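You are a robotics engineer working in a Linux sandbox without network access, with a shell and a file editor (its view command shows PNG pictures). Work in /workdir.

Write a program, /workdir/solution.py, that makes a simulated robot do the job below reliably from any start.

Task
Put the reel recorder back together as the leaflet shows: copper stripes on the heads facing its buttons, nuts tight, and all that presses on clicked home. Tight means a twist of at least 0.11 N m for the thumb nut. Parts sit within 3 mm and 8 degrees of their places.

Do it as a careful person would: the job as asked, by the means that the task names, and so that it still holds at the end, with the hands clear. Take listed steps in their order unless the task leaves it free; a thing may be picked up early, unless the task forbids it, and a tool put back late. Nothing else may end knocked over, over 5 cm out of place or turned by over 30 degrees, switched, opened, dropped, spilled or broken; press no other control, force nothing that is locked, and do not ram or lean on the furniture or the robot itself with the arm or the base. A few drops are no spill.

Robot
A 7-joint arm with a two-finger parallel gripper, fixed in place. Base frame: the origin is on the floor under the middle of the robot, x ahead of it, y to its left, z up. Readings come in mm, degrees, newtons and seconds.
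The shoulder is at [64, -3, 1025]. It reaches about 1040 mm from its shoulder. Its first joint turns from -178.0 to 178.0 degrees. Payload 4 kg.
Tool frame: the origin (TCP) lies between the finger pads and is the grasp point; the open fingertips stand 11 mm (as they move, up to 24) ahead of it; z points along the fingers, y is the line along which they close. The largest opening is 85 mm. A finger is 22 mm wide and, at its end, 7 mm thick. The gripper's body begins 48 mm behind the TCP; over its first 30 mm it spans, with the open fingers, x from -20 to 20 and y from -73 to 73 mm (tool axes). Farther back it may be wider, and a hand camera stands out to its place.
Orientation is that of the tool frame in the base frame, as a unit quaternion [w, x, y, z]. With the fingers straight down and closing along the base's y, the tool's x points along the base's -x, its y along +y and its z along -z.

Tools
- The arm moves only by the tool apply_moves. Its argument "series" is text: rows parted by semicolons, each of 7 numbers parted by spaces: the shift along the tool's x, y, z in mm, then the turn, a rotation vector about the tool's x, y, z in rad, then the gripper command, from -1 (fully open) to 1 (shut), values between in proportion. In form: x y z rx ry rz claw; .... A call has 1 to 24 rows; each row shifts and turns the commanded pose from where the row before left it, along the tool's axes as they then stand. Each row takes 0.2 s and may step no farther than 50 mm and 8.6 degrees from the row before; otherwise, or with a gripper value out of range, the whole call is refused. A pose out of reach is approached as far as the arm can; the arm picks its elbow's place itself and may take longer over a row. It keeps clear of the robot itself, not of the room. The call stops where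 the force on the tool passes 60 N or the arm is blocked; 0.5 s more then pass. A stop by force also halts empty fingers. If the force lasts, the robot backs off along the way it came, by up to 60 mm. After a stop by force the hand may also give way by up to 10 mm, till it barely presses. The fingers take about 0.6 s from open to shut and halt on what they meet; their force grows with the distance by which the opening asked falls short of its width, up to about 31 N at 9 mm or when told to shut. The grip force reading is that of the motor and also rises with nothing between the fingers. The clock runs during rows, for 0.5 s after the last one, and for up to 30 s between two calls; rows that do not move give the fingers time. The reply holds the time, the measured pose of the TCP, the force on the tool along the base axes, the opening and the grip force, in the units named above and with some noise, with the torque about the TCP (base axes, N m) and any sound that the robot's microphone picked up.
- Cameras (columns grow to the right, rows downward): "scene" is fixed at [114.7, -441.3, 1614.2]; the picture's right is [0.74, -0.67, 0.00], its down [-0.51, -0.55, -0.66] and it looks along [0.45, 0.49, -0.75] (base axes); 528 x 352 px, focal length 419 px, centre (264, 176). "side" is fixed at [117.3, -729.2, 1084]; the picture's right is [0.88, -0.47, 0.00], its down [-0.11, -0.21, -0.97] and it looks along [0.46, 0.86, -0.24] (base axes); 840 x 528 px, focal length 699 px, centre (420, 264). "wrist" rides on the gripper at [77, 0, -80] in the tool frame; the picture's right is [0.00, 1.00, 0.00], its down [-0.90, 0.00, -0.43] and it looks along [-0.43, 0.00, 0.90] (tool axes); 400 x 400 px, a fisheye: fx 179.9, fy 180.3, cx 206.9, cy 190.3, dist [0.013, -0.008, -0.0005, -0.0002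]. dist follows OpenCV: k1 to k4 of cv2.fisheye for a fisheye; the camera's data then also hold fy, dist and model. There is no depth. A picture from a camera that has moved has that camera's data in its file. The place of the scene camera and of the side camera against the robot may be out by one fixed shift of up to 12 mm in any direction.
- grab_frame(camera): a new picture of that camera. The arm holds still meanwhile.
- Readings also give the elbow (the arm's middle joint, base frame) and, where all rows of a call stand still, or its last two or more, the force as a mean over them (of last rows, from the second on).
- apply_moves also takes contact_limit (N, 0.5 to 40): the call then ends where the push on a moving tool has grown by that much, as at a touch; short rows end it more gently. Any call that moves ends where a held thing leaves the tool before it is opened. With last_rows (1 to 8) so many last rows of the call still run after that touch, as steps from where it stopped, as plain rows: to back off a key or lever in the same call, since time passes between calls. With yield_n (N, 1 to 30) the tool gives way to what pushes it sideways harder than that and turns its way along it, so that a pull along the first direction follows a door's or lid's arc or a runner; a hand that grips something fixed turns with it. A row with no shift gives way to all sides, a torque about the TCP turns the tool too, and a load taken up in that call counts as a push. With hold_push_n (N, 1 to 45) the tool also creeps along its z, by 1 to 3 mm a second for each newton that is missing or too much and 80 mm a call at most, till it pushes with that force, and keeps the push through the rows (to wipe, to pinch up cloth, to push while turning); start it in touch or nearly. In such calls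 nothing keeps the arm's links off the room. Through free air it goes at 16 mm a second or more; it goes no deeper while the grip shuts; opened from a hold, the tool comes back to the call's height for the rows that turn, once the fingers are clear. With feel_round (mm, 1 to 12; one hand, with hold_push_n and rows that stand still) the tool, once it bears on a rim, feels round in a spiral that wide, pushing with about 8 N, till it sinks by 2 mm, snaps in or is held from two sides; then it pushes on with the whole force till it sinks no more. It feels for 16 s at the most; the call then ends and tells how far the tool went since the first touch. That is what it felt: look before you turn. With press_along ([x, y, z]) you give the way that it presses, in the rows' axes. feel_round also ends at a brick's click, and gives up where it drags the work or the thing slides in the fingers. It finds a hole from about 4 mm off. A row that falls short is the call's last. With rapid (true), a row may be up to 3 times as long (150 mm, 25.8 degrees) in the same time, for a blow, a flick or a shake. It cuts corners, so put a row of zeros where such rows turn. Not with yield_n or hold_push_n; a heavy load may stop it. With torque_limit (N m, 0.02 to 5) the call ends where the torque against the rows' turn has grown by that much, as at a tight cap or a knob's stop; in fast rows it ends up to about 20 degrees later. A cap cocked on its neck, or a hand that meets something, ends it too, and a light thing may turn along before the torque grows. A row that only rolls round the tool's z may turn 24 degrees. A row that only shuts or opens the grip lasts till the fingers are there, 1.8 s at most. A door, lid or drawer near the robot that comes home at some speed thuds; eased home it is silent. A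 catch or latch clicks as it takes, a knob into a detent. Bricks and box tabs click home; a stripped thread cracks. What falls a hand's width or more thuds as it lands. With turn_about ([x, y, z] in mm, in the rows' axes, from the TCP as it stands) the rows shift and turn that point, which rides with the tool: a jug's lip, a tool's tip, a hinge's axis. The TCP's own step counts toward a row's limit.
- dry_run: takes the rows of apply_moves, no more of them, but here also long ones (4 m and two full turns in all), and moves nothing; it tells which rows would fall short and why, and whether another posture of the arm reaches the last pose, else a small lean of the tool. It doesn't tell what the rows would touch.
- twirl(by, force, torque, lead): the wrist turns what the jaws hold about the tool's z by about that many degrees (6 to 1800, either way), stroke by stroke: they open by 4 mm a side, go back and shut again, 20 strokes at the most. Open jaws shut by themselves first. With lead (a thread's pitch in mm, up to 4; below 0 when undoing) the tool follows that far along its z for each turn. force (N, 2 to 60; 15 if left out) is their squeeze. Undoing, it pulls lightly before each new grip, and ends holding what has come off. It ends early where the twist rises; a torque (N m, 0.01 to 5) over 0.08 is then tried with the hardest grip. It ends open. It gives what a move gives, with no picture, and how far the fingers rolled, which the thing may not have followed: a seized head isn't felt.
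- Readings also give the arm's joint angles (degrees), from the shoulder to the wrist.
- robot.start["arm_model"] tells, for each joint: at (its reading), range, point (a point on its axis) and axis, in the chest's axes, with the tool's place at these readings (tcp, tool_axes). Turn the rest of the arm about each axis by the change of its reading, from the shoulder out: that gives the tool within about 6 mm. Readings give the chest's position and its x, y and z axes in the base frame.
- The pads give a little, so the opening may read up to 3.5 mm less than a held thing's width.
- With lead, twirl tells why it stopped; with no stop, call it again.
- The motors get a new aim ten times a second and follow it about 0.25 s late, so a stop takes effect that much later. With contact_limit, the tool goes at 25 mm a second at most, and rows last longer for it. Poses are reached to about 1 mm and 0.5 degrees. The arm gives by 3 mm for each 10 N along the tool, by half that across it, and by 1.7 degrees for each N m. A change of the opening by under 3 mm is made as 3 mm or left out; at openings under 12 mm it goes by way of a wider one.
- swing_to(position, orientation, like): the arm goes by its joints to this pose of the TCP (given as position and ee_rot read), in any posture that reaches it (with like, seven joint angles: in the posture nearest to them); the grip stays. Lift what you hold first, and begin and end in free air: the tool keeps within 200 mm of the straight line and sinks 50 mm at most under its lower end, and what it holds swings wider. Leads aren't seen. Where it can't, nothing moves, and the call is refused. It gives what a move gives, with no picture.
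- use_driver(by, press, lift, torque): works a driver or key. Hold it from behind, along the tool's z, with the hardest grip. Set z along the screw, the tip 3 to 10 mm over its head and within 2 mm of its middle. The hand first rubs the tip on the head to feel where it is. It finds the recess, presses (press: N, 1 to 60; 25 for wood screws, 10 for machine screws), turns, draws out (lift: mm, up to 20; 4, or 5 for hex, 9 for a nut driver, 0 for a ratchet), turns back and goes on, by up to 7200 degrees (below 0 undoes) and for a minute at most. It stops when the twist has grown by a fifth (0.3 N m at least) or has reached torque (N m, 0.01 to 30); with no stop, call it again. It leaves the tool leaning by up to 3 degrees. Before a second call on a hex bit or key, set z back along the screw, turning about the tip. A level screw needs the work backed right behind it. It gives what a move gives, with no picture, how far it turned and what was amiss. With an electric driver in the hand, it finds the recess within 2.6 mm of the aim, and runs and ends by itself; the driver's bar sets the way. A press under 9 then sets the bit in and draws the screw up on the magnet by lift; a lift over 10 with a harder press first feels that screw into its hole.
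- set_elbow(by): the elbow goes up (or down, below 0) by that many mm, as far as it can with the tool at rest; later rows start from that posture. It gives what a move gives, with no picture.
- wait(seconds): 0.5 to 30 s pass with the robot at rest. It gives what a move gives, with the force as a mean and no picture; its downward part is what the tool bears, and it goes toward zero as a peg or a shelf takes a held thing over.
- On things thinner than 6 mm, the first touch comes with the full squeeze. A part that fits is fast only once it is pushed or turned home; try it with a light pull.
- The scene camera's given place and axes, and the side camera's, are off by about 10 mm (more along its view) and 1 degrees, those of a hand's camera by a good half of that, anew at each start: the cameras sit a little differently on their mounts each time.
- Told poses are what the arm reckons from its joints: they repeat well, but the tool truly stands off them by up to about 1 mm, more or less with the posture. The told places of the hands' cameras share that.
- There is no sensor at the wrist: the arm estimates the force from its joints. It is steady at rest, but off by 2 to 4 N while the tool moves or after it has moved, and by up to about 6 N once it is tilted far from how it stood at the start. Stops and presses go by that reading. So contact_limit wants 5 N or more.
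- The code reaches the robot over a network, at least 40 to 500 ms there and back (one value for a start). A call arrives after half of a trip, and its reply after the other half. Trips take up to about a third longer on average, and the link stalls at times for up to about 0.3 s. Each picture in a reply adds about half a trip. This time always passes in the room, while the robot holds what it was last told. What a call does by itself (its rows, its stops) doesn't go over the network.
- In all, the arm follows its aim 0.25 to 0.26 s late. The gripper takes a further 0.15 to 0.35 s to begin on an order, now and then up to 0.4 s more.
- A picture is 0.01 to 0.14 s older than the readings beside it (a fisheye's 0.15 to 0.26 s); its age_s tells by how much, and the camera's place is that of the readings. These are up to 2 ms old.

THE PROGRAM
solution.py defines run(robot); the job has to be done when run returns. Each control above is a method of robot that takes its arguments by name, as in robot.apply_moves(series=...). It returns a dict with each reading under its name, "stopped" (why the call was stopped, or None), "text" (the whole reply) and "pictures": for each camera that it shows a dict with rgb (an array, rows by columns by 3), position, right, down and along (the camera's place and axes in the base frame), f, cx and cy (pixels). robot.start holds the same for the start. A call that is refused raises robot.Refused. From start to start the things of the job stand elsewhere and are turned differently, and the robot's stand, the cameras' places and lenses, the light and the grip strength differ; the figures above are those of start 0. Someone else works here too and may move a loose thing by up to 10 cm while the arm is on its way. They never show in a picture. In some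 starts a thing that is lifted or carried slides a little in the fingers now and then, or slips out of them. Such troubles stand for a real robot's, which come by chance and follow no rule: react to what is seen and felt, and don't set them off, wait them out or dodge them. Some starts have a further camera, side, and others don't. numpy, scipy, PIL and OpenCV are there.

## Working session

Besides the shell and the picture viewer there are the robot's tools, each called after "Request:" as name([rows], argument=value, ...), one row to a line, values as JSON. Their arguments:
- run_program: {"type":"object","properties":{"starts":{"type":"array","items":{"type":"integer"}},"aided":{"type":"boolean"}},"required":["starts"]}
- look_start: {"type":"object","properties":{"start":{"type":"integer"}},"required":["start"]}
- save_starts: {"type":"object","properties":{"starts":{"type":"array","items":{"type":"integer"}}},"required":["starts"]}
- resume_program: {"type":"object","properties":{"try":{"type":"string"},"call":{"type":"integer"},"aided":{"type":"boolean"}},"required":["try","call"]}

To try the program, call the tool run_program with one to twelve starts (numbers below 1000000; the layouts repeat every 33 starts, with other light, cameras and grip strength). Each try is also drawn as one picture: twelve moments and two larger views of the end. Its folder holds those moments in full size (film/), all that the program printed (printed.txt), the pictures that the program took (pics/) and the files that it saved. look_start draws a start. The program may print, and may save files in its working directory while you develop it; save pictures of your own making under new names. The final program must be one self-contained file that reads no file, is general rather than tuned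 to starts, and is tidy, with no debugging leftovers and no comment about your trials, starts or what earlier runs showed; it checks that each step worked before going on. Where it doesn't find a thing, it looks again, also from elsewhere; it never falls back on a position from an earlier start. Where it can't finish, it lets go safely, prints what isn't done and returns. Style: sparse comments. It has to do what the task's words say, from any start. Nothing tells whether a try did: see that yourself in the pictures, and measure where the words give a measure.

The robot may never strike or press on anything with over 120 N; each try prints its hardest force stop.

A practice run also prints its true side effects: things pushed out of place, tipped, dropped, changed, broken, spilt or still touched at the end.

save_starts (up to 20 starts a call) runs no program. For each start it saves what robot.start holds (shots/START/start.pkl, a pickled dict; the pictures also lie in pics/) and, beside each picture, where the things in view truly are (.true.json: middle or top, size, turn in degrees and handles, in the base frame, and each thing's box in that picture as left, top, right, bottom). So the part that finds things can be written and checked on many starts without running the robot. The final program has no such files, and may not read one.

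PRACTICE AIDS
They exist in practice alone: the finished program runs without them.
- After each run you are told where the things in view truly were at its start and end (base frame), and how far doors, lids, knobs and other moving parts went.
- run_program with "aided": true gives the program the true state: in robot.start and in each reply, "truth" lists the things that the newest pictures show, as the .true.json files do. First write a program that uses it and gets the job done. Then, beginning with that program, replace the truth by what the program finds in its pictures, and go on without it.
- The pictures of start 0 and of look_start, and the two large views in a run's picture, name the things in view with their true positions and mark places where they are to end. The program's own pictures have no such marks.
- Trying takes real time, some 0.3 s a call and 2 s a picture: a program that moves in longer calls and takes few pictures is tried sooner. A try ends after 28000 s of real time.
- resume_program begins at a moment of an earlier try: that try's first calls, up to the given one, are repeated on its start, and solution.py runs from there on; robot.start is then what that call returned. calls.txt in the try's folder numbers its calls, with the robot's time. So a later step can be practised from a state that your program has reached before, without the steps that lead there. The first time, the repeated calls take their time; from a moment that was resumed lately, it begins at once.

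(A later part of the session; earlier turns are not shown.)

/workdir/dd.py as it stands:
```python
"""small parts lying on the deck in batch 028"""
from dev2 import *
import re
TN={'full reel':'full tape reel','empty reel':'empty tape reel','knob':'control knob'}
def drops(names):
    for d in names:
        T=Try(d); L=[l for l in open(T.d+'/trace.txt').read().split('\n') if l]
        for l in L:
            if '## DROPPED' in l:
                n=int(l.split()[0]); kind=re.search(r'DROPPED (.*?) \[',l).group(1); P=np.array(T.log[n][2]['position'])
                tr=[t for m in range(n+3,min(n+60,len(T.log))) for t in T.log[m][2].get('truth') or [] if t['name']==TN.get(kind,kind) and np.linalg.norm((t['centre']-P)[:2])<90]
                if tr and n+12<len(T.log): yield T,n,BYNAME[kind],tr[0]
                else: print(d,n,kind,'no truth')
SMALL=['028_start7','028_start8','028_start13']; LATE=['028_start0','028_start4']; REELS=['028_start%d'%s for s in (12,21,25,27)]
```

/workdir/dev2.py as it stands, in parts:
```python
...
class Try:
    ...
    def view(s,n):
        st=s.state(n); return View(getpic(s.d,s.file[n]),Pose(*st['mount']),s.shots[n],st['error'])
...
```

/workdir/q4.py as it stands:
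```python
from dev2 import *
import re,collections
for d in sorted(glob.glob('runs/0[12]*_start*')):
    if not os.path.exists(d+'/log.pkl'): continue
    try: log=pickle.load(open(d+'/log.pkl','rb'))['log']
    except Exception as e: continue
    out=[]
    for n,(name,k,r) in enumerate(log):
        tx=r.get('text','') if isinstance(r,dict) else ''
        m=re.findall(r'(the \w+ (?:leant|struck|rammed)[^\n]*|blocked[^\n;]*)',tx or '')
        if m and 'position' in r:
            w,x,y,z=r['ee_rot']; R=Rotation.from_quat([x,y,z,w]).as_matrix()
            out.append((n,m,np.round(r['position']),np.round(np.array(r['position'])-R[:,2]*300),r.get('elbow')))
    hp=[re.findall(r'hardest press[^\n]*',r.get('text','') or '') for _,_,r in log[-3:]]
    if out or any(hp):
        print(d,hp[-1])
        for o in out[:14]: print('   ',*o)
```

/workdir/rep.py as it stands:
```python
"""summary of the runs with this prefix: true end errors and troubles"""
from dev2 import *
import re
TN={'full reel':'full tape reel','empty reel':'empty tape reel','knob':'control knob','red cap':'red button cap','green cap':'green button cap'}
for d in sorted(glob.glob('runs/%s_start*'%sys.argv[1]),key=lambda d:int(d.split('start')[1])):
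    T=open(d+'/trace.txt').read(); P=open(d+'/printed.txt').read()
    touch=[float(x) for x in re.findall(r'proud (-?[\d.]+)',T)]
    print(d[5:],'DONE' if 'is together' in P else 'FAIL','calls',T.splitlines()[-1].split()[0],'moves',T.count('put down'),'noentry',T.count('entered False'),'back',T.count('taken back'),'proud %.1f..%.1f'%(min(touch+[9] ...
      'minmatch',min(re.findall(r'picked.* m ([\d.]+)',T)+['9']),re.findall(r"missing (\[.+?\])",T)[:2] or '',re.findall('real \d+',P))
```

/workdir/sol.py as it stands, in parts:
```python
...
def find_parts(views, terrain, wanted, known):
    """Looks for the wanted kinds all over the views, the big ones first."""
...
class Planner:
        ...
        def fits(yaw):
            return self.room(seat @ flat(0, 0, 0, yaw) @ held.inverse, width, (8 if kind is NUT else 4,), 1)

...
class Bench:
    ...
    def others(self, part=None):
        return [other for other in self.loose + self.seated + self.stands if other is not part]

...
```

Request:
run_program(starts=[28,24,59,49,33,34,35,36,37,38,39,40], aided=true)

```text
start 28: the program ran to its end; ended at 1964 s after 814 calls; force stops 0; side effects: none; picture: runs/029_start28/film.png
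truly, at the start (base frame, mm): reel recorder deck middle [521.0, 65.0, 804.0], turned -91.0 degrees; reel table middle [679.0, 387.0, 753.0], turned 58.0 degrees; full tape reel middle [589.0, 319.0, 767.0], turned -91.0 degrees; guide roller middle [370.0, 144.0, 755.0], turned -133.0 degrees; reel table middle [585.0, -349.0, 754.0], turned -34.0 degrees; empty tape reel middle [582.0, -191.0, 767.0], turned -91.0 degrees; guide roller middle [411.0, -270.0, 755.0], turned -168.0 degrees; pinch roller middle [368.0, 64.0, 755.0], turned 54.0 degrees; reel keeper middle [479.0, 415.0, 759.0], turned 101.0 degrees; control knob middle [327.0, 363.0, 757.0], turned -144.0 degrees; reel keeper middle [326.0, -284.0, 759.0], turned -7.0 degrees; control knob middle [342.0, 548.0, 752.0], turned -179.0 degrees; thumb nut middle [434.0, 532.0, 751.0], turned 129.0 degrees; thumb nut middle [362.0, -178.0, 755.0], turned -59.0 degrees; thumb nut middle [496.0, -307.0, 755.0], turned -11.0 degrees; erase head middle [361.0, 8.0, 759.0], turned -104.0 degrees
truly, at the end (base frame, mm): reel recorder deck middle [521.0, 65.0, 804.0], turned -91.0 degrees; full tape reel middle [567.0, 134.0, 840.0], turned -94.0 degrees; guide roller middle [479.0, 181.0, 834.0], turned -133.0 degrees; reel table middle [565.0, -5.0, 829.0], turned -4.0 degrees; empty tape reel middle [566.0, -6.0, 840.0], turned -92.0 degrees; guide roller middle [476.0, -50.0, 834.0], turned -135.0 degrees; pinch roller middle [460.0, 6.0, 834.0], turned 52.0 degrees; reel keeper middle [567.0, 134.0, 857.0], turned 67.0 degrees; control knob middle [428.0, 184.0, 833.0], turned -169.0 degrees; reel keeper middle [565.0, -6.0, 857.0], turned 42.0 degrees; control knob middle [427.0, 139.0, 833.0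], turned 177.0 degrees; thumb nut middle [480.0, 180.0, 847.0], turned 149.0 degrees; thumb nut middle [476.0, -49.0, 847.0], turned 65.0 degrees; thumb nut middle [460.0, 6.0, 847.0], turned 123.0 degrees; erase head middle [472.0, 99.0, 834.0], turned -92.0 degrees; play head middle [471.0, 63.0, 834.0], turned -91.0 degrees
head cover: the head cover lies otherwise than it seemed; trying again
The recorder is together.
real 3403 s, in calls 2996 s

start 24: the program ran to its end; ended at 1838 s after 762 calls; force stops 0; side effects: none; picture: runs/029_start24/film.png
truly, at the start (base frame, mm): reel recorder deck middle [400.0, -269.0, 804.0], turned -136.0 degrees; reel table middle [790.0, 8.0, 751.0], turned 43.0 degrees; full tape reel middle [628.0, -137.0, 767.0], turned -136.0 degrees; guide roller middle [475.0, 59.0, 755.0], turned 93.0 degrees; reel table middle [148.0, -685.0, 751.0], turned -15.0 degrees; empty tape reel middle [263.0, -494.0, 767.0], turned -136.0 degrees; guide roller middle [25.0, -532.0, 755.0], turned 155.0 degrees; pinch roller middle [228.0, -172.0, 755.0], turned -120.0 degrees; reel keeper middle [477.0, -74.0, 759.0], turned -100.0 degrees; control knob middle [369.0, -24.0, 757.0], turned -6.0 degrees; reel keeper middle [198.0, -344.0, 759.0], turned -48.0 degrees; control knob middle [506.0, 92.0, 757.0], turned 110.0 degrees; thumb nut middle [630.0, 187.0, 746.0], turned 34.0 degrees; thumb nut middle [179.0, -263.0, 755.0], turned -88.0 degrees; thumb nut middle [-3.0, -511.0, 755.0], turned 42.0 degrees; erase head middle [470.0, -20.0, 759.0], turned 45.0 degrees
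truly, at the end (base frame, mm): reel recorder deck middle [400.0, -269.0, 804.0], turned -136.0 degrees; reel table middle [482.0, -253.0, 829.0], turned -27.0 degrees; full tape reel middle [482.0, -253.0, 840.0], turned -136.0 degrees; guide roller middle [452.0, -158.0, 834.0], turned 71.0 degrees; reel table middle [382.0, -351.0, 829.0], turned 78.0 degrees; empty tape reel middle [382.0, -351.0, 840.0], turned -132.0 degrees; guide roller middle [288.0, -320.0, 834.0], turned 176.0 degrees; pinch roller middle [316.0, -268.0, 834.0], turned -126.0 degrees; reel keeper middle [482.0, -253.0, 857.0], turned -163.0 degrees; control knob middle [418.0, -119.0, 833.0], turned -21.0 degrees; reel keeper middle [382.0, -351.0, 857.0], turned 24.0 degrees; control knob middle [386.0, -150.0, 833.0], turned 69.0 degrees; thumb nut middle [316.0, -269.0, 847.0], turned 60.0 degrees; thumb nut middle [453.0, -158.0, 847.0], turned 49.0 degrees; thumb nut middle [288.0, -319.0, 847.0], turned 171.0 degrees; erase head middle [389.0, -211.0, 834.0], turned -136.0 degrees
guide roller: the guide roller is no longer where it lay; trying again
The recorder is together.
real 3055 s, in calls 2645 s

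start 59: the program ran to its end; ended at 2047 s after 907 calls; force stops 0; side effects: none; picture: runs/029_start59/film.png
truly, at the start (base frame, mm): reel recorder deck middle [477.0, 37.0, 804.0], turned -90.0 degrees; reel table middle [550.0, 244.0, 754.0], turned 116.0 degrees; full tape reel middle [543.0, 292.0, 767.0], turned -90.0 degrees; guide roller middle [369.0, 405.0, 755.0], turned 166.0 degrees; reel table middle [492.0, -419.0, 754.0], turned -172.0 degrees; empty tape reel middle [542.0, -218.0, 767.0], turned -90.0 degrees; guide roller middle [356.0, -228.0, 755.0], turned -39.0 degrees; pinch roller middle [254.0, -242.0, 746.0], turned -12.0 degrees; reel keeper middle [476.0, 472.0, 759.0], turned -111.0 degrees; control knob middle [243.0, 242.0, 752.0], turned -100.0 degrees; reel keeper middle [313.0, -302.0, 759.0], turned 81.0 degrees; control knob middle [249.0, 475.0, 748.0], turned -35.0 degrees; thumb nut middle [301.0, 469.0, 755.0], turned 152.0 degrees; thumb nut middle [416.0, -309.0, 755.0], turned 99.0 degrees; thumb nut middle [311.0, -37.0, 755.0], turned -70.0 degrees; erase head middle [377.0, 357.0, 759.0], turned 65.0 degrees
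truly, at the end (base frame, mm): reel recorder deck middle [478.0, 37.0, 804.0], turned -90.0 degrees; full tape reel middle [523.0, 107.0, 840.0], turned -95.0 degrees; guide roller middle [435.0, 152.0, 834.0], turned 37.0 degrees; reel table middle [523.0, -33.0, 829.0], turned -134.0 degrees; empty tape reel middle [523.0, -33.0, 840.0], turned -94.0 degrees; guide roller middle [434.0, -78.0, 834.0], turned -23.0 degrees; pinch roller middle [418.0, -23.0, 834.0], turned -6.0 degrees; reel keeper middle [523.0, 107.0, 857.0], turned -143.0 degrees; control knob middle [383.0, 155.0, 833.0], turned 88.0 degrees; reel keeper middle [523.0, -33.0, 857.0], turned 137.0 degrees; control knob middle [383.0, 110.0, 833.0], turned -15.0 degrees; thumb nut middle [418.0, -23.0, 847.0], turned -160.0 degrees; thumb nut middle [434.0, -78.0, 847.0], turned -132.0 degrees; thumb nut middle [435.0, 152.0, 847.0], turned 43.0 degrees; erase head middle [428.0, 70.0, 834.0], turned -90.0 degrees; play head middle [428.0, 34.0, 834.0], turned -90.0 degrees
guide roller: it slipped out of the fingers; trying again
guide roller: it slipped out of the fingers; trying again
reel table: the reel table is no longer where it lay; trying again
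The recorder is together.
real 3270 s, in calls 2867 s

start 49: the program ran to its end; ended at 1651 s after 787 calls; force stops 0; side effects: none; picture: runs/029_start49/film.png
truly, at the start (base frame, mm): reel recorder deck middle [478.0, 98.0, 804.0], turned 92.0 degrees; reel table middle [673.0, 502.0, 753.0], turned -142.0 degrees; full tape reel middle [585.0, 355.0, 767.0], turned -90.0 degrees; guide roller middle [493.0, 330.0, 755.0], turned 151.0 degrees; reel table middle [669.0, -293.0, 754.0], turned 85.0 degrees; empty tape reel middle [585.0, -155.0, 767.0], turned -90.0 degrees; guide roller middle [439.0, -208.0, 755.0], turned -41.0 degrees; pinch roller middle [361.0, -244.0, 755.0], turned -29.0 degrees; reel keeper middle [298.0, 384.0, 750.0], turned -87.0 degrees; control knob middle [317.0, 343.0, 757.0], turned 3.0 degrees; reel keeper middle [521.0, -320.0, 759.0], turned -29.0 degrees; control knob middle [439.0, 555.0, 757.0], turned -113.0 degrees; thumb nut middle [422.0, 507.0, 755.0], turned 54.0 degrees; thumb nut middle [322.0, -137.0, 755.0], turned -174.0 degrees; thumb nut middle [366.0, -196.0, 755.0], turned 156.0 degrees; erase head middle [424.0, 367.0, 759.0], turned 31.0 degrees
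truly, at the end (base frame, mm): reel recorder deck middle [478.0, 98.0, 804.0], turned 92.0 degrees; reel table middle [431.0, 166.0, 829.0], turned -142.0 degrees; full tape reel middle [435.0, 26.0, 840.0], turned -87.0 degrees; reel table middle [436.0, 27.0, 829.0], turned 117.0 degrees; empty tape reel middle [430.0, 166.0, 840.0], turned -84.0 degrees; guide roller middle [525.0, -15.0, 834.0], turned 84.0 degrees; pinch roller middle [536.0, 160.0, 834.0], turned 32.0 degrees; reel keeper middle [431.0, 166.0, 857.0], turned -4.0 degrees; control knob middle [577.0, -17.0, 833.0], turned -42.0 degrees; reel keeper middle [436.0, 26.0, 857.0], turned 7.0 degrees; control knob middle [576.0, 28.0, 833.0], turned -166.0 degrees; thumb nut middle [517.0, 214.0, 847.0], turned 131.0 degrees; thumb nut middle [525.0, -16.0, 847.0], turned -59.0 degrees; thumb nut middle [536.0, 160.0, 847.0], turned -47.0 degrees; erase head middle [529.0, 67.0, 834.0], turned 92.0 degrees; play head middle [528.0, 103.0, 834.0], turned 92.0 degrees
guide roller: it slipped out of the fingers; trying again
The recorder is together.
real 2999 s, in calls 2605 s

start 33: the program ran to its end; ended at 1841 s after 891 calls; force stops 0; side effects: none; picture: runs/029_start33/film.png
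truly, at the start (base frame, mm): reel recorder deck middle [570.0, 150.0, 804.0], turned -90.0 degrees; reel table middle [613.0, 591.0, 754.0], turned -72.0 degrees; full tape reel middle [635.0, 405.0, 767.0], turned -90.0 degrees; guide roller middle [351.0, 495.0, 748.0], turned 88.0 degrees; reel table middle [728.0, -272.0, 752.0], turned 59.0 degrees; empty tape reel middle [635.0, -105.0, 767.0], turned -90.0 degrees; guide roller middle [484.0, -271.0, 755.0], turned 7.0 degrees; pinch roller middle [353.0, -21.0, 751.0], turned 109.0 degrees; reel keeper middle [532.0, 543.0, 759.0], turned -143.0 degrees; control knob middle [350.0, 594.0, 753.0], turned 0.0 degrees; reel keeper middle [392.0, -143.0, 759.0], turned -166.0 degrees; control knob middle [365.0, 237.0, 757.0], turned -92.0 degrees; thumb nut middle [436.0, 542.0, 755.0], turned 73.0 degrees; thumb nut middle [529.0, -319.0, 751.0], turned -166.0 degrees; thumb nut middle [416.0, 8.0, 755.0], turned 37.0 degrees; erase head middle [346.0, 399.0, 754.0], turned 166.0 degrees
truly, at the end (base frame, mm): reel recorder deck middle [570.0, 150.0, 804.0], turned -90.0 degrees; reel table middle [616.0, 220.0, 829.0], turned -104.0 degrees; full tape reel middle [615.0, 219.0, 840.0], turned -87.0 degrees; guide roller middle [527.0, 265.0, 834.0], turned 84.0 degrees; reel table middle [615.0, 80.0, 829.0], turned 75.0 degrees; empty tape reel middle [616.0, 80.0, 840.0], turned -91.0 degrees; guide roller middle [527.0, 35.0, 834.0], turned 48.0 degrees; pinch roller middle [510.0, 90.0, 834.0], turned 11.0 degrees; reel keeper middle [615.0, 220.0, 857.0], turned -161.0 degrees; control knob middle [475.0, 223.0, 833.0], turned 47.0 degrees; reel keeper middle [615.0, 80.0, 857.0], turned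 -126.0 degrees; control knob middle [475.0, 268.0, 833.0], turned -101.0 degrees; thumb nut middle [510.0, 90.0, 847.0], turned 122.0 degrees; thumb nut middle [527.0, 35.0, 847.0], turned 74.0 degrees; thumb nut middle [527.0, 265.0, 847.0], turned 155.0 degrees; erase head middle [520.0, 183.0, 834.0], turned -90.0 degrees
head cover: the head cover is no longer where it lay; trying again
reel table: it slipped out of the fingers; trying again
The recorder is together.
real 3294 s, in calls 2879 s

start 34: the program ran to its end; ended at 2070 s after 867 calls; force stops 0; side effects: none; picture: runs/029_start34/film.png
truly, at the start (base frame, mm): reel recorder deck middle [473.0, 150.0, 804.0], turned -90.0 degrees; reel table middle [524.0, 504.0, 754.0], turned -54.0 degrees; full tape reel middle [537.0, 406.0, 767.0], turned -90.0 degrees; guide roller middle [297.0, 530.0, 755.0], turned 178.0 degrees; reel table middle [545.0, -319.0, 751.0], turned 22.0 degrees; empty tape reel middle [539.0, -104.0, 767.0], turned -90.0 degrees; guide roller middle [310.0, -232.0, 755.0], turned 174.0 degrees; pinch roller middle [439.0, -77.0, 755.0], turned -48.0 degrees; reel keeper middle [449.0, 593.0, 759.0], turned 108.0 degrees; control knob middle [252.0, 492.0, 753.0], turned -84.0 degrees; reel keeper middle [362.0, -94.0, 759.0], turned 80.0 degrees; control knob middle [251.0, 580.0, 753.0], turned 8.0 degrees; thumb nut middle [400.0, 330.0, 755.0], turned 109.0 degrees; thumb nut middle [250.0, -117.0, 751.0], turned 86.0 degrees; thumb nut middle [468.0, -276.0, 755.0], turned 114.0 degrees; erase head middle [292.0, 150.0, 759.0], turned 117.0 degrees
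truly, at the end (base frame, mm): reel recorder deck middle [473.0, 151.0, 804.0], turned -90.0 degrees; reel table middle [518.0, 221.0, 829.0], turned -85.0 degrees; full tape reel middle [518.0, 220.0, 840.0], turned -86.0 degrees; guide roller middle [429.0, 266.0, 834.0], turned 145.0 degrees; reel table middle [518.0, 81.0, 829.0], turned 125.0 degrees; empty tape reel middle [519.0, 80.0, 840.0], turned -90.0 degrees; guide roller middle [431.0, 36.0, 834.0], turned -147.0 degrees; pinch roller middle [413.0, 90.0, 834.0], turned -18.0 degrees; reel keeper middle [518.0, 81.0, 857.0], turned 72.0 degrees; control knob middle [378.0, 268.0, 833.0], turned -31.0 degrees; reel keeper middle [518.0, 221.0, 857.0], turned 123.0 degrees; control knob middle [378.0, 223.0, 833.0], turned 40.0 degrees; thumb nut middle [430.0, 265.0, 847.0], turned 140.0 degrees; thumb nut middle [431.0, 35.0, 847.0], turned 147.0 degrees; thumb nut middle [413.0, 90.0, 847.0], turned -109.0 degrees; erase head middle [423.0, 183.0, 834.0], turned -90.0 degrees
play head: it slipped out of the fingers; trying again
play head: it slipped out of the fingers; trying again
thumb nut: it slipped out of the fingers; trying again
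empty reel: it slipped out of the fingers; trying again
green cap: the green cap lies otherwise than it seemed; trying again
The recorder is together.
real 3464 s, in calls 3039 s

start 35: the program ran to its end; ended at 1734 s after 795 calls; force stops 0; side effects: none; picture: runs/029_start35/film.png
truly, at the start (base frame, mm): reel recorder deck middle [672.0, 119.0, 804.0], turned -90.0 degrees; reel table middle [712.0, 554.0, 754.0], turned 135.0 degrees; full tape reel middle [738.0, 374.0, 767.0], turned -90.0 degrees; guide roller middle [550.0, 533.0, 755.0], turned 64.0 degrees; reel table middle [705.0, -314.0, 754.0], turned -107.0 degrees; empty tape reel middle [736.0, -136.0, 767.0], turned -90.0 degrees; guide roller middle [448.0, -102.0, 748.0], turned 83.0 degrees; pinch roller middle [451.0, -25.0, 751.0], turned -176.0 degrees; reel keeper middle [485.0, 499.0, 759.0], turned -52.0 degrees; control knob middle [565.0, 471.0, 757.0], turned -54.0 degrees; reel keeper middle [487.0, -246.0, 759.0], turned 58.0 degrees; control knob middle [529.0, 310.0, 757.0], turned -42.0 degrees; thumb nut middle [450.0, 419.0, 751.0], turned -90.0 degrees; thumb nut middle [574.0, -331.0, 755.0], turned 125.0 degrees; thumb nut middle [646.0, -116.0, 755.0], turned 6.0 degrees; erase head middle [607.0, 555.0, 759.0], turned 84.0 degrees
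truly, at the end (base frame, mm): reel recorder deck middle [673.0, 119.0, 804.0], turned -90.0 degrees; reel table middle [718.0, 188.0, 829.0], turned 88.0 degrees; full tape reel middle [719.0, 189.0, 840.0], turned -88.0 degrees; guide roller middle [630.0, 234.0, 834.0], turned 23.0 degrees; reel table middle [718.0, 48.0, 829.0], turned -92.0 degrees; empty tape reel middle [718.0, 49.0, 840.0], turned -92.0 degrees; guide roller middle [629.0, 4.0, 834.0], turned -68.0 degrees; pinch roller middle [613.0, 59.0, 834.0], turned 175.0 degrees; reel keeper middle [718.0, 189.0, 857.0], turned -87.0 degrees; control knob middle [578.0, 192.0, 833.0], turned -86.0 degrees; reel keeper middle [718.0, 49.0, 857.0], turned 96.0 degrees; control knob middle [578.0, 237.0, 833.0], turned -1.0 degrees; thumb nut middle [630.0, 234.0, 847.0], turned 77.0 degrees; thumb nut middle [613.0, 59.0, 847.0], turned -114.0 degrees; thumb nut middle [629.0, 4.0, 847.0], turned 108.0 degrees; erase head middle [623.0, 152.0, 834.0], turned -90.0 degrees
green cap: the green cap is no longer where it lay; trying again
The recorder is together.
real 3207 s, in calls 2794 s

start 36: the program ran to its end; ended at 1756 s after 783 calls; force stops 0; side effects: none; picture: runs/029_start36/film.png
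truly, at the start (base frame, mm): reel recorder deck middle [478.0, 115.0, 804.0], turned -90.0 degrees; reel table middle [629.0, 545.0, 754.0], turned 156.0 degrees; full tape reel middle [543.0, 370.0, 767.0], turned -90.0 degrees; guide roller middle [283.0, 418.0, 755.0], turned 41.0 degrees; reel table middle [607.0, -202.0, 754.0], turned -147.0 degrees; empty tape reel middle [544.0, -140.0, 767.0], turned -90.0 degrees; guide roller middle [246.0, -20.0, 746.0], turned 123.0 degrees; pinch roller middle [370.0, -234.0, 755.0], turned -76.0 degrees; reel keeper middle [370.0, 547.0, 759.0], turned -30.0 degrees; control knob middle [294.0, 477.0, 757.0], turned 94.0 degrees; reel keeper middle [366.0, -193.0, 759.0], turned 153.0 degrees; control knob middle [391.0, 296.0, 757.0], turned -126.0 degrees; thumb nut middle [446.0, 344.0, 755.0], turned -95.0 degrees; thumb nut middle [473.0, -332.0, 755.0], turned -14.0 degrees; thumb nut middle [333.0, 124.0, 755.0], turned -47.0 degrees; erase head middle [437.0, 510.0, 759.0], turned -179.0 degrees
truly, at the end (base frame, mm): reel recorder deck middle [479.0, 115.0, 804.0], turned -90.0 degrees; reel table middle [524.0, 185.0, 829.0], turned 162.0 degrees; full tape reel middle [524.0, 185.0, 840.0], turned -88.0 degrees; guide roller middle [435.0, 230.0, 834.0], turned 8.0 degrees; reel table middle [524.0, 46.0, 829.0], turned -125.0 degrees; empty tape reel middle [524.0, 45.0, 840.0], turned -87.0 degrees; guide roller middle [435.0, 0.0, 834.0], turned 110.0 degrees; pinch roller middle [418.0, 55.0, 834.0], turned -26.0 degrees; reel keeper middle [523.0, 185.0, 857.0], turned -76.0 degrees; control knob middle [383.0, 188.0, 833.0], turned 60.0 degrees; reel keeper middle [524.0, 45.0, 857.0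], turned -167.0 degrees; control knob middle [383.0, 233.0, 833.0], turned 174.0 degrees; thumb nut middle [435.0, 230.0, 847.0], turned -20.0 degrees; thumb nut middle [419.0, 55.0, 847.0], turned 134.0 degrees; thumb nut middle [436.0, 0.0, 847.0], turned 30.0 degrees; erase head middle [428.0, 148.0, 834.0], turned -90.0 degrees
play head: it slipped out of the fingers; trying again
The recorder is together.
real 3217 s, in calls 2781 s

start 37: the program ran to its end; ended at 1511 s after 683 calls; force stops 0; side effects: none; picture: runs/029_start37/film.png
truly, at the start (base frame, mm): reel recorder deck middle [570.0, 100.0, 804.0], turned -90.0 degrees; reel table middle [612.0, 573.0, 751.0], turned 38.0 degrees; full tape reel middle [635.0, 355.0, 767.0], turned -90.0 degrees; guide roller middle [389.0, 449.0, 755.0], turned -92.0 degrees; reel table middle [818.0, -248.0, 745.0], turned 69.0 degrees; empty tape reel middle [635.0, -155.0, 767.0], turned -90.0 degrees; guide roller middle [516.0, -127.0, 755.0], turned -62.0 degrees; pinch roller middle [383.0, -175.0, 755.0], turned -47.0 degrees; reel keeper middle [527.0, 440.0, 759.0], turned 144.0 degrees; control knob middle [411.0, 150.0, 757.0], turned -64.0 degrees; reel keeper middle [496.0, -323.0, 759.0], turned 111.0 degrees; control knob middle [535.0, 550.0, 757.0], turned 112.0 degrees; thumb nut middle [487.0, 348.0, 755.0], turned 36.0 degrees; thumb nut middle [377.0, -255.0, 755.0], turned -140.0 degrees; thumb nut middle [383.0, 41.0, 755.0], turned 118.0 degrees; erase head middle [521.0, 399.0, 759.0], turned -54.0 degrees
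truly, at the end (base frame, mm): reel recorder deck middle [570.0, 100.0, 804.0], turned -90.0 degrees; reel table middle [615.0, 170.0, 829.0], turned -19.0 degrees; full tape reel middle [616.0, 170.0, 840.0], turned -91.0 degrees; guide roller middle [527.0, 215.0, 834.0], turned -129.0 degrees; reel table middle [616.0, 30.0, 829.0], turned 87.0 degrees; empty tape reel middle [616.0, 30.0, 840.0], turned -93.0 degrees; guide roller middle [527.0, -15.0, 834.0], turned -53.0 degrees; pinch roller middle [510.0, 40.0, 834.0], turned -22.0 degrees; reel keeper middle [615.0, 170.0, 857.0], turned 123.0 degrees; control knob middle [475.0, 218.0, 833.0], turned -53.0 degrees; reel keeper middle [615.0, 30.0, 857.0], turned 144.0 degrees; control knob middle [475.0, 173.0, 833.0], turned 102.0 degrees; thumb nut middle [527.0, 215.0, 847.0], turned 112.0 degrees; thumb nut middle [510.0, 40.0, 847.0], turned -5.0 degrees; thumb nut middle [527.0, -15.0, 847.0], turned -152.0 degrees; erase head middle [520.0, 133.0, 834.0], turned -90.0 degrees
The recorder is together.
real 2851 s, in calls 2528 s

start 38: the program ran to its end; ended at 1740 s after 843 calls; force stops 0; side effects: none; picture: runs/029_start38/film.png
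truly, at the start (base frame, mm): reel recorder deck middle [420.0, 0.0, 804.0], turned -90.0 degrees; reel table middle [486.0, 303.0, 754.0], turned 98.0 degrees; full tape reel middle [485.0, 255.0, 767.0], turned -90.0 degrees; guide roller middle [197.0, 187.0, 746.0], turned -27.0 degrees; reel table middle [492.0, -457.0, 754.0], turned -58.0 degrees; empty tape reel middle [485.0, -255.0, 767.0], turned -90.0 degrees; guide roller middle [199.0, -141.0, 746.0], turned 161.0 degrees; pinch roller middle [383.0, -301.0, 755.0], turned -1.0 degrees; reel keeper middle [196.0, 365.0, 750.0], turned -138.0 degrees; control knob middle [331.0, 371.0, 757.0], turned -117.0 degrees; reel keeper middle [239.0, -168.0, 759.0], turned -36.0 degrees; control knob middle [200.0, 130.0, 753.0], turned 53.0 degrees; thumb nut middle [418.0, 475.0, 746.0], turned 131.0 degrees; thumb nut middle [220.0, -236.0, 755.0], turned 43.0 degrees; thumb nut middle [306.0, -410.0, 755.0], turned 147.0 degrees; erase head middle [291.0, 430.0, 759.0], turned -34.0 degrees
truly, at the end (base frame, mm): reel recorder deck middle [420.0, 0.0, 804.0], turned -90.0 degrees; reel table middle [465.0, 70.0, 829.0], turned 77.0 degrees; full tape reel middle [465.0, 70.0, 840.0], turned -85.0 degrees; guide roller middle [377.0, 114.0, 834.0], turned 4.0 degrees; reel table middle [465.0, -70.0, 829.0], turned -30.0 degrees; empty tape reel middle [466.0, -70.0, 840.0], turned -92.0 degrees; guide roller middle [377.0, -115.0, 834.0], turned -37.0 degrees; pinch roller middle [360.0, -60.0, 834.0], turned 21.0 degrees; reel keeper middle [465.0, -70.0, 857.0], turned 141.0 degrees; control knob middle [325.0, 73.0, 833.0], turned -161.0 degrees; reel keeper middle [465.0, 70.0, 857.0], turned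 28.0 degrees; control knob middle [325.0, 118.0, 833.0], turned 49.0 degrees; thumb nut middle [360.0, -60.0, 847.0], turned 156.0 degrees; thumb nut middle [377.0, 115.0, 847.0], turned -146.0 degrees; thumb nut middle [377.0, -115.0, 847.0], turned -74.0 degrees; erase head middle [370.0, 33.0, 834.0], turned -90.0 degrees
guide roller: the guide roller is no longer where it lay; trying again
thumb nut: the thumb nut is no longer where it lay; trying again
The recorder is together.
real 2931 s, in calls 2537 s

start 39: the program ran to its end; ended at 1959 s after 840 calls; force stops 0; side effects: none; picture: runs/029_start39/film.png
truly, at the start (base frame, mm): reel recorder deck middle [424.0, 9.0, 804.0], turned -90.0 degrees; reel table middle [446.0, 474.0, 752.0], turned -91.0 degrees; full tape reel middle [491.0, 263.0, 767.0], turned -90.0 degrees; guide roller middle [272.0, 317.0, 755.0], turned -4.0 degrees; reel table middle [531.0, -467.0, 750.0], turned 166.0 degrees; empty tape reel middle [487.0, -247.0, 767.0], turned -90.0 degrees; guide roller middle [302.0, -343.0, 755.0], turned -78.0 degrees; pinch roller middle [234.0, 59.0, 755.0], turned -66.0 degrees; reel keeper middle [204.0, 362.0, 750.0], turned -82.0 degrees; control knob middle [371.0, 466.0, 757.0], turned -157.0 degrees; reel keeper middle [298.0, -389.0, 759.0], turned -93.0 degrees; control knob middle [236.0, 125.0, 757.0], turned 32.0 degrees; thumb nut middle [220.0, 214.0, 755.0], turned -1.0 degrees; thumb nut middle [242.0, -388.0, 755.0], turned 128.0 degrees; thumb nut middle [367.0, -473.0, 746.0], turned 175.0 degrees; erase head middle [414.0, 421.0, 759.0], turned -14.0 degrees
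truly, at the end (base frame, mm): reel recorder deck middle [425.0, 9.0, 804.0], turned -90.0 degrees; reel table middle [471.0, 78.0, 829.0], turned -132.0 degrees; full tape reel middle [470.0, 78.0, 840.0], turned -90.0 degrees; guide roller middle [383.0, 124.0, 834.0], turned -52.0 degrees; reel table middle [469.0, -62.0, 829.0], turned -137.0 degrees; empty tape reel middle [469.0, -61.0, 840.0], turned -88.0 degrees; guide roller middle [381.0, -106.0, 834.0], turned -37.0 degrees; pinch roller middle [364.0, -51.0, 834.0], turned -158.0 degrees; reel keeper middle [470.0, 78.0, 857.0], turned 114.0 degrees; control knob middle [330.0, 82.0, 833.0], turned 163.0 degrees; reel keeper middle [469.0, -62.0, 857.0], turned -53.0 degrees; control knob middle [331.0, 127.0, 833.0], turned 45.0 degrees; thumb nut middle [383.0, 124.0, 847.0], turned 47.0 degrees; thumb nut middle [381.0, -106.0, 847.0], turned -98.0 degrees; thumb nut middle [364.0, -51.0, 847.0], turned -37.0 degrees; erase head middle [375.0, 42.0, 834.0], turned -90.0 degrees
play head: a reel keeper was taken for a play head; trying again
play head: a thumb nut was taken for a play head; trying again
The recorder is together.
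real 3270 s, in calls 2827 s

start 40: the program ran to its end; ended at 1927 s after 859 calls; force stops 0; side effects: none; picture: runs/029_start40/film.png
truly, at the start (base frame, mm): reel recorder deck middle [420.0, 100.0, 804.0], turned -90.0 degrees; reel table middle [537.0, 535.0, 754.0], turned -139.0 degrees; full tape reel middle [485.0, 355.0, 767.0], turned -90.0 degrees; guide roller middle [276.0, 174.0, 755.0], turned 157.0 degrees; reel table middle [468.0, -109.0, 754.0], turned 90.0 degrees; empty tape reel middle [485.0, -155.0, 767.0], turned -90.0 degrees; guide roller middle [390.0, -350.0, 755.0], turned -149.0 degrees; pinch roller middle [270.0, -90.0, 755.0], turned 84.0 degrees; reel keeper middle [418.0, 574.0, 750.0], turned 47.0 degrees; control knob middle [235.0, 400.0, 757.0], turned 87.0 degrees; reel keeper middle [391.0, -311.0, 759.0], turned -15.0 degrees; control knob middle [199.0, 353.0, 753.0], turned -171.0 degrees; thumb nut middle [247.0, 545.0, 755.0], turned 55.0 degrees; thumb nut middle [271.0, -321.0, 755.0], turned 55.0 degrees; thumb nut middle [223.0, -144.0, 755.0], turned -98.0 degrees; erase head middle [227.0, 153.0, 759.0], turned 59.0 degrees
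truly, at the end (base frame, mm): reel recorder deck middle [420.0, 100.0, 804.0], turned -90.0 degrees; reel table middle [465.0, 30.0, 829.0], turned 173.0 degrees; full tape reel middle [466.0, 170.0, 840.0], turned -93.0 degrees; guide roller middle [377.0, 215.0, 834.0], turned 126.0 degrees; reel table middle [465.0, 170.0, 829.0], turned 173.0 degrees; empty tape reel middle [466.0, 30.0, 840.0], turned -91.0 degrees; guide roller middle [377.0, -15.0, 834.0], turned -111.0 degrees; pinch roller middle [360.0, 40.0, 834.0], turned 82.0 degrees; reel keeper middle [465.0, 170.0, 857.0], turned -13.0 degrees; control knob middle [325.0, 173.0, 833.0], turned 50.0 degrees; reel keeper middle [465.0, 30.0, 857.0], turned 22.0 degrees; control knob middle [325.0, 218.0, 833.0], turned -125.0 degrees; thumb nut middle [377.0, 215.0, 847.0], turned 100.0 degrees; thumb nut middle [360.0, 40.0, 847.0], turned -141.0 degrees; thumb nut middle [377.0, -15.0, 847.0], turned 38.0 degrees; erase head middle [370.0, 133.0, 834.0], turned -90.0 degrees
guide roller: the guide roller is no longer where it lay; trying again
The recorder is together.
real 3268 s, in calls 2881 s
```

```bash
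cd /workdir && python3 -W ignore rep.py 029 | cut -c1-170; python3 -W ignore q4.py 2>&1 | tail -5; grep -n "\.force\b" src/*.py; cat > lint.py <<'E'
import ast,re,collections
s=open('sol.py').read(); t=ast.parse(s)
words=collections.Counter(re.findall(r'\w+',s))
names=set()
for n in ast.walk(t):
    if isinstance(n,(ast.FunctionDef,ast.ClassDef)): names.add(n.name)
    if isinstance(n,ast.Name) and isinstance(n.ctx,ast.Store): names.add(n.id)
    if isinstance(n,ast.Attribute) and isinstance(n.ctx,ast.Store): names.add(n.attr)
    if isinstance(n,ast.alias): names.add(n.asname or n.name)
print('once:',[n for n in names if words[n]<2])
loads={n.attr for n in ast.walk(t) if isinstance(n,ast.Attribute) and isinstance(n.ctx,ast.Load)}
print('attrs never read:',{n.attr for n in ast.walk(t) if isinstance(n,ast.Attribute) and isinstance(n.ctx,ast.Store)}-loads)
for f in ast.walk(t):
    if isinstance(f,ast.FunctionDef):
        st={n.id for n in ast.walk(f) if isinstance(n,ast.Name) and isinstance(n.ctx,ast.Store)}|{a.arg for a in f.args.args}
        ld={n.id for n in ast.walk(f) if isinstance(n,ast.Name) and isinstance(n.ctx,ast.Load)}
        if st-ld-{'_','self'}: print('unused in',f.name,st-ld-{'_','self'})
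print('long:',[(i+1,len(l)) for i,l in enumerate(s.split('\n')) if len(l)>120])
E
python3 lint.py
```

```text
029_start24 DONE calls 758 moves 5 noentry 2 back 0 proud -0.9..-0.5 trouble 1 slips 0 minmatch 1.48  ['real 3055']
029_start28 DONE calls 813 moves 7 noentry 2 back 0 proud -0.6..0.2 trouble 1 slips 0 minmatch 1.21  ['real 3403']
029_start33 DONE calls 887 moves 11 noentry 1 back 0 proud -0.7..-0.4 trouble 2 slips 1 minmatch 1.14  ['real 3294']
029_start34 DONE calls 863 moves 6 noentry 0 back 0 proud -0.8..-0.0 trouble 5 slips 4 minmatch 1.17  ['real 3464']
029_start35 DONE calls 794 moves 8 noentry 1 back 0 proud -0.7..-0.0 trouble 1 slips 0 minmatch 1.04  ['real 3207']
029_start36 DONE calls 779 moves 6 noentry 1 back 0 proud -0.8..-0.2 trouble 1 slips 1 minmatch 1.47  ['real 3217']
029_start37 DONE calls 679 moves 5 noentry 1 back 0 proud -1.6..-1.2 trouble 0 slips 0 minmatch 1.51  ['real 2851']
029_start38 DONE calls 839 moves 5 noentry 1 back 0 proud -0.5..-0.2 trouble 2 slips 0 minmatch 1.22  ['real 2931']
029_start39 DONE calls 835 moves 5 noentry 1 back 0 proud -1.5..-1.2 trouble 2 slips 0 minmatch 1.46  ['real 3270']
029_start40 DONE calls 855 moves 9 noentry 0 back 0 proud 0.1..0.7 trouble 1 slips 0 minmatch 1.33  ['real 3268']
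029_start49 DONE calls 783 moves 5 noentry 0 back 0 proud -0.6..-0.0 trouble 1 slips 1 minmatch 1.07  ['real 2999']
029_start59 DONE calls 903 moves 4 noentry 0 back 0 proud -1.5..-1.2 trouble 3 slips 2 minmatch 1.06 ["['reel table']", "['reel table']"] ['real 3270']
    853 ['the wrist leant on something, up to 47 N', 'blocked (hand on something outside)'] [333. 550. 813.] [ 273.  645. 1092.] [190.0, 361.2, 1198.0]
    900 ['the wrist leant on something, up to 24 N', 'blocked'] [328. 567. 810.] [ 271.  659. 1090.] [211.1, 363.0, 1175.9]
    910 ['the wrist leant on something, up to 55 N', 'blocked (hand on something outside)'] [333. 550. 814.] [ 273.  645. 1092.] [177.0, 364.9, 1200.1]
    958 ['the wrist leant on something, up to 60 N', 'blocked (hand on something outside)'] [331. 552. 814.] [ 269.  645. 1092.] [161.2, 368.9, 1199.9]
    967 ['the wrist leant on something, up to 60 N', 'blocked (hand on something outside)'] [333. 550. 815.] [ 273.  645. 1093.] [177.0, 363.9, 1200.1]
src/e_arm.py:25:        self.force, self.stopped = np.array(reply.get('mean force', reply['ft_force']), float), reply['stopped']
once: ['__matmul__', '__post_init__']
attrs never read: {'force'}
unused in spot_deck {'blue'}
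long: [(238, 121), (239, 122), (932, 127), (978, 121), (1036, 122), (1076, 124), (1143, 121), (1214, 128), (1282, 136), (1330, 123), (1359, 130), (1361, 122), (1367, 126), (1389, 128), (1411, 125), (1520, 125), (1555, 123), (1569, 128), (1708, 122), (1762, 126), (1888, 126)]
```

```bash
cd /workdir && cat q6.py; python3 -W ignore q6.py 2>&1 | cut -c1-150 | tail -40; python3 -W ignore q4.py 2>&1 | grep -A3 029_ | head
```

```text
from dev2 import *
import re
for d in sorted(glob.glob('runs/01[69]_start*')+glob.glob('runs/02[36]_start*')):
    T=Try(d); L=open(d+'/trace.txt').read().split('\n'); st=T.state(10000); D=Pose(*st['deck'])
    for n,(name,k,r) in enumerate(T.log):
        if 'left the tool' in (r.get('stopped') or ''):
            before=[l for l in L if l and 'picked' in l and int(l.split()[0])<=n][-1]
            kind=re.search(r'picked (.*?) p\[',before).group(1)
            after=[l for l in L if l and 'refit' in l and kind in l and 'tilt' in l and int(l.split()[0])>n]
            p=re.search(r'p\[(.*?)\] tilt (\d+)',after[0]) if after else None
            print(d[5:],n,'+%d'%(n-int(before.split()[0])),kind,(D.inverse@np.array(r['position'])).round().astype(int),'->',p and ((D.inverse@np.array(p.group(1).split(),float)).round().astype(int).tolist(),p.group(2)))
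016_start5 85 +1 play head [-212  -54   70] -> ([-244, -54, -65], '0')
016_start5 140 +21 head cover [-188 -221  -42] -> None
019_start8 106 +1 head cover [-273 -104    1] -> ([-254, -114, -62], '0')
019_start8 178 +1 guide roller [-200 -130   70] -> ([-243, -141, -69], '0')
019_start8 486 +18 thumb nut [-292  -65   52] -> ([-287, -65, -69], '0')
023_start11 756 +2 red cap [ 488 -117    8] -> ([508, -126, -77], '180')
023_start16 530 +2 empty reel [-282  -10  -10] -> ([-267, -74, -69], '0')
023_start17 333 +2 thumb nut [380  -9  46] -> ([382, -9, -69], '0')
023_start18 231 +2 guide roller [187  30  70] -> ([187, 30, -69], '0')
023_start18 663 +2 full reel [-358   -2   80] -> ([-356, -3, -69], '0')
023_start19 205 +2 pinch roller [166 -64  70] -> ([208, -66, -69], '0')
023_start20 531 +37 full reel [-242 -109  -24] -> None
023_start8 89 +2 erase head [-265 -197   51] -> ([-220, -173, -65], '0')
023_start8 147 +2 play head [-263  -53   71] -> ([-271, -63, -65], '0')
023_start8 450 +2 reel table [-291  207   45] -> ([-310, 223, -79], '0')
026_start15 234 +2 pinch roller [ 13 114  70] -> ([1, 154, -69], '0')
026_start15 340 +2 thumb nut [ 34 231  88] -> ([28, 267, -69], '0')
026_start22 126 +2 play head [ 329 -123   70] -> ([324, -116, -65], '90')
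026_start23 296 +2 thumb nut [295 -92  -3] -> ([255, -134, -69], '0')
026_start26 423 +2 thumb nut [-216 -126   71] -> ([-233, -153, -64], '90')
026_start29 284 +2 thumb nut [-151  -64   62] -> ([-166, -74, -69], '0')
026_start29 427 +2 reel table [-295  -76  -16] -> ([-298, -72, -70], '0')
026_start29 495 +2 reel table [370 -22  31] -> ([372, -23, -70], '0')
026_start30 604 +2 knob [ 45 181  69] -> ([29, 222, -66], '180')
026_start31 394 +4 reel table [381   7 -35] -> ([380, 4, -70], '0')
026_start8 308 +2 thumb nut [-214  -56   60] -> ([-213, -49, -69], '180')
```

```bash
cd /workdir && cat src_dev/x8.py q7.py; python3 -W ignore q7.py 028 | cut -c1-200
```

```text
ATTEMPTS=5
_rng=np.random.default_rng(int(abs(_tm.time()*1000))%100000); _plan={}
class Enough(Exception): pass
_hover=Job.hover
def _hover2(j,goal):
    a=j.arm; T=j.bench.terrain; part,grip=j.carried
    if _plan['drops']:
        _plan['drops']-=1
        seat=(T.deck.inverse@goal.p)[:2]; here=(T.deck.inverse@a.pose.p)[:2]
        ts=[t for t in np.linspace(0,1,50) if inside(*(here+(seat-here)*t),centred(DECK_HALF),20 if part.kind in HUBS else -15)] or [1]
        at=here+(seat-here)*_rng.choice(ts)
        if part.kind.radius<30: at=np.clip(at+_rng.normal(size=2)*25,(-125,-90),(125,90))
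        j.carry(Pose(T.deck@np.r_[at,66],goal.R))
        a.grip(a.opening+8); a.grip(0); tr(j,'## DROPPED',part.kind.name,at.round())
        j.carried=None
        raise Lost('it slipped out of the fingers',a.pose.p)
    if not _plan['fit']:
        j.set_aside(); raise Enough
    return _hover(j,goal)
Job.hover=_hover2
_fit=Job.fit
def _fit2(j):
    _fit(j); raise Enough
Job.fit=_fit2
SMALL=[(PLAY_HEAD,1,0),(NUT,1,0),(KNOB,1,0),(NUT,1,0),(PLAY_HEAD,1,0),(KEEPER,1,0)]
REELS=[(REEL_TABLE,0,1),(REEL_TABLE,0,1),(FULL_REEL,1,1),(EMPTY_REEL,1,1)]
LATE=[(REEL_TABLE,0,1),(REEL_TABLE,0,1),(FULL_REEL,0,1),(EMPTY_REEL,0,1),(KEEPER,1,1),(KEEPER,1,1)]
def run(robot):
    robot=Logged(robot)
    try:
        job=Job(robot); x=[t for t in robot.start['truth'] if 'deck' in t['name']][0]['centre']
        for kind,drops,fit in {420:SMALL,520:REELS}.get(round(x[0]),LATE):
            _plan.update(drops=drops,fit=fit)
            i=job.wanted.index(kind); job.todo.insert(0,job.todo.pop(i))
            try: job.work()
            except Enough: pass
            except Trouble as e: print('GAVE UP',kind.name,e)
    finally: robot.save()
from dev2 import *
import re
TN={'full reel':'full tape reel','empty reel':'empty tape reel','red cap':'red','green cap':'green'}
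for d in sorted(glob.glob('runs/%s_start*'%sys.argv[1])):
    T=Try(d); L=[l for l in open(d+'/trace.txt').read().split('\n') if l]; st=T.state(10000); D=Pose(*st['deck'])
    for i,l in enumerate(L):
        if '## DROPPED' in l:
            n=int(l.split()[0]); kind=re.search(r'DROPPED (.*?) \[',l).group(1)
            nxt=[x for x in L[i:] if 'picked '+kind in x]; n1=int(nxt[0].split()[0]) if nxt else None
            P=np.array(T.log[n][2]['position'])
            tr=sorted([t for m in range(n+1,n+12) for t in T.truth(m,TN.get(kind,kind)) or [] if abs(t['centre'][2]-847)>1 and (abs(t['centre'][2]-834)>0.5 or 'head' in kind)][::-1],key=lambda t:round(np.linalg.norm(np.array(t['centre'])-P)/30))
            print(d[5:],n,kind,tr and ((D.inverse@np.array(tr[0]['centre'])).round().astype(int).tolist(),tr[0]['tilt']),'repicked after',n1 and n1-n)
028_start0 262 reel keeper ([293, -179, -65], 0) repicked after 598
028_start0 865 reel keeper [] repicked after None
028_start12 174 full reel ([-174, 45, -22], 52) repicked after 174
028_start12 395 empty reel ([183, 50, -26], 45) repicked after None
028_start13 101 play head [] repicked after None
028_start13 602 thumb nut ([-56, -88, 6], 180) repicked after None
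028_start13 707 knob ([-124, -74, 8], 0) repicked after 204
028_start13 1961 reel keeper ([425, -115, -65], 0) repicked after 113
028_start21 190 full reel ([-168, 54, -18], 57) repicked after None
028_start21 720 empty reel ([35, 34, 14], 7) repicked after None
028_start25 197 full reel ([-119, 50, 11], 11) repicked after None
028_start25 387 empty reel [] repicked after None
028_start27 195 full reel ([-173, 54, -21], 52) repicked after None
028_start27 375 empty reel ([108, 54, 14], 11) repicked after None
028_start4 239 reel keeper ([423, -73, -65], 0) repicked after None
028_start7 101 play head [] repicked after None
028_start7 344 thumb nut ([-125, -24, 6], 0) repicked after 177
028_start7 594 knob ([-116, -72, 12], 85) repicked after 125
028_start7 1003 thumb nut ([52, -5, 6], 0) repicked after None
028_start7 1706 reel keeper ([411, -27, -65], 0) repicked after 109
028_start8 99 play head [] repicked after None
028_start8 505 thumb nut ([-123, -15, 6], 0) repicked after None
028_start8 717 knob ([-118, -77, 12], 85) repicked after 120
028_start8 1813 reel keeper ([362, -186, -65], 0) repicked after 17
```

```bash
cd /workdir && cat > t31.py <<'E'
from dd import *
import sol,time
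for T,n,kind,tr in drops(SMALL+LATE):
    job=T.job(n-6); b=job.bench; P=np.array(tr['centre']); t=b.terrain
    if P[2]<800: continue
    views=[T.view(m) for m in sorted(T.shots) if m>n][:3]
    hs=sol.hot_spots; log=[]
    def h2(w,f,k):
        r=hs(w,f,k); log.extend(r); return r
    sol.hot_spots=h2
    ff=sol.fit_part; fits=[]
    def f2(*a,**k):
        r=ff(*a,**k); fits.append(r); return r
    sol.fit_part=f2
    found=find_parts(views,t,[kind],b.others()); sol.hot_spots=hs; sol.fit_part=ff
    D=t.deck.inverse
    print(T.d[9:],n,kind.name,(D@P).round().astype(int),tr['tilt'],'err',[round(np.linalg.norm(f.pose.p-P)) for f in found],
      '|',' '.join('%s%s m%.2f s%.0f'%('*'*int(np.linalg.norm(f.pose.p-P)<6),(D@f.pose.p).round().astype(int).tolist(),f.match,f.score) for f in sorted(fits,key=lambda f:-f.match)[:4]))
E
python3 -W ignore t31.py
```

```text
028_start7 101 play head no truth
start7 344 thumb nut [-125  -24    6] 0 err [0] | *[-125, -24, 6] m0.56 s397 [-137, 130, -64] m0.45 s32 [-46, -45, 12] m0.13 s15 [-55, -3, 12] m-0.00 s-1
start7 594 knob [-116  -72   12] 85 err [1] | *[-116, -72, 12] m0.48 s405 [33, 111, 13] m0.02 s1 [-150, 217, -76] m0.00 s0 [-126, 215, -76] m0.00 s0
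start7 1003 thumb nut [52 -5  6] 0 err [1] | *[52, -4, 6] m0.77 s80 [-125, -25, 6] m0.33 s56 [76, -73, 11] m0.00 s0 [-146, 50, 12] m-0.01 s-1
start7 1706 reel keeper [-75  82  10] 0 err [1] | *[-75, 82, 10] m1.58 s1731 [-273, -243, -71] m-0.84 s-173 [-205, -244, -71] m-0.92 s-214
028_start8 99 play head no truth
start8 505 thumb nut [-123  -15    6] 0 err [0] | *[-123, -15, 6] m0.66 s492 [-145, 98, 11] m-0.07 s-49 [-82, 112, 11] m-0.16 s-67 [-59, 112, 11] m-0.20 s-82
start8 717 knob [-118  -77   12] 85 err [] | *[-118, -78, 12] m0.27 s219 [-80, 162, -76] m0.00 s0 [-82, 118, 12] m-0.95 s-250 [16, 98, 14] m-1.20 s-177
start8 1813 reel keeper [-125   82   10] 0 err [1] | *[-125, 83, 10] m1.15 s1351 [-238, -247, -71] m0.08 s14 [150, -41, 10] m0.04 s14 [51, -65, 13] m-1.03 s-219
028_start13 101 play head no truth
start13 602 thumb nut [-56 -88   6] 180 err [0] | *[-56, -88, 6] m0.33 s259 [28, 110, 12] m0.22 s12 [-96, -55, 12] m0.20 s94 [-20, 219, -78] m0.00 s0
start13 707 knob [-124  -74    8] 0 err [1] | *[-124, -74, 8] m1.08 s1069 [-16, 114, 14] m-0.04 s-1 [63, -203, -61] m-0.11 s-15 [159, -226, -70] m-0.35 s-17
start13 1961 reel keeper [-91  22  10] 0 err [0] | *[-91, 22, 10] m1.57 s1199 [-238, -248, -74] m0.41 s63 [-100, -53, 10] m-1.34 s-1002
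start0 262 reel keeper [-102   23   10] 87 err [] | [-181, 185, -74] m0.00 s0 [1, 193, -74] m0.00 s0 [-219, -241, -71] m-0.16 s-46 [-288, -242, -71] m-0.19 s-54
028_start0 865 reel keeper no truth
start4 239 reel keeper [-109   49   10] 87 err [67] | [-69, 103, 10] m0.70 s46 [-235, -246, -74] m-0.05 s-10 [-299, -242, -71] m-0.32 s-80 [-401, -242, -71] m-1.09 s-204
```

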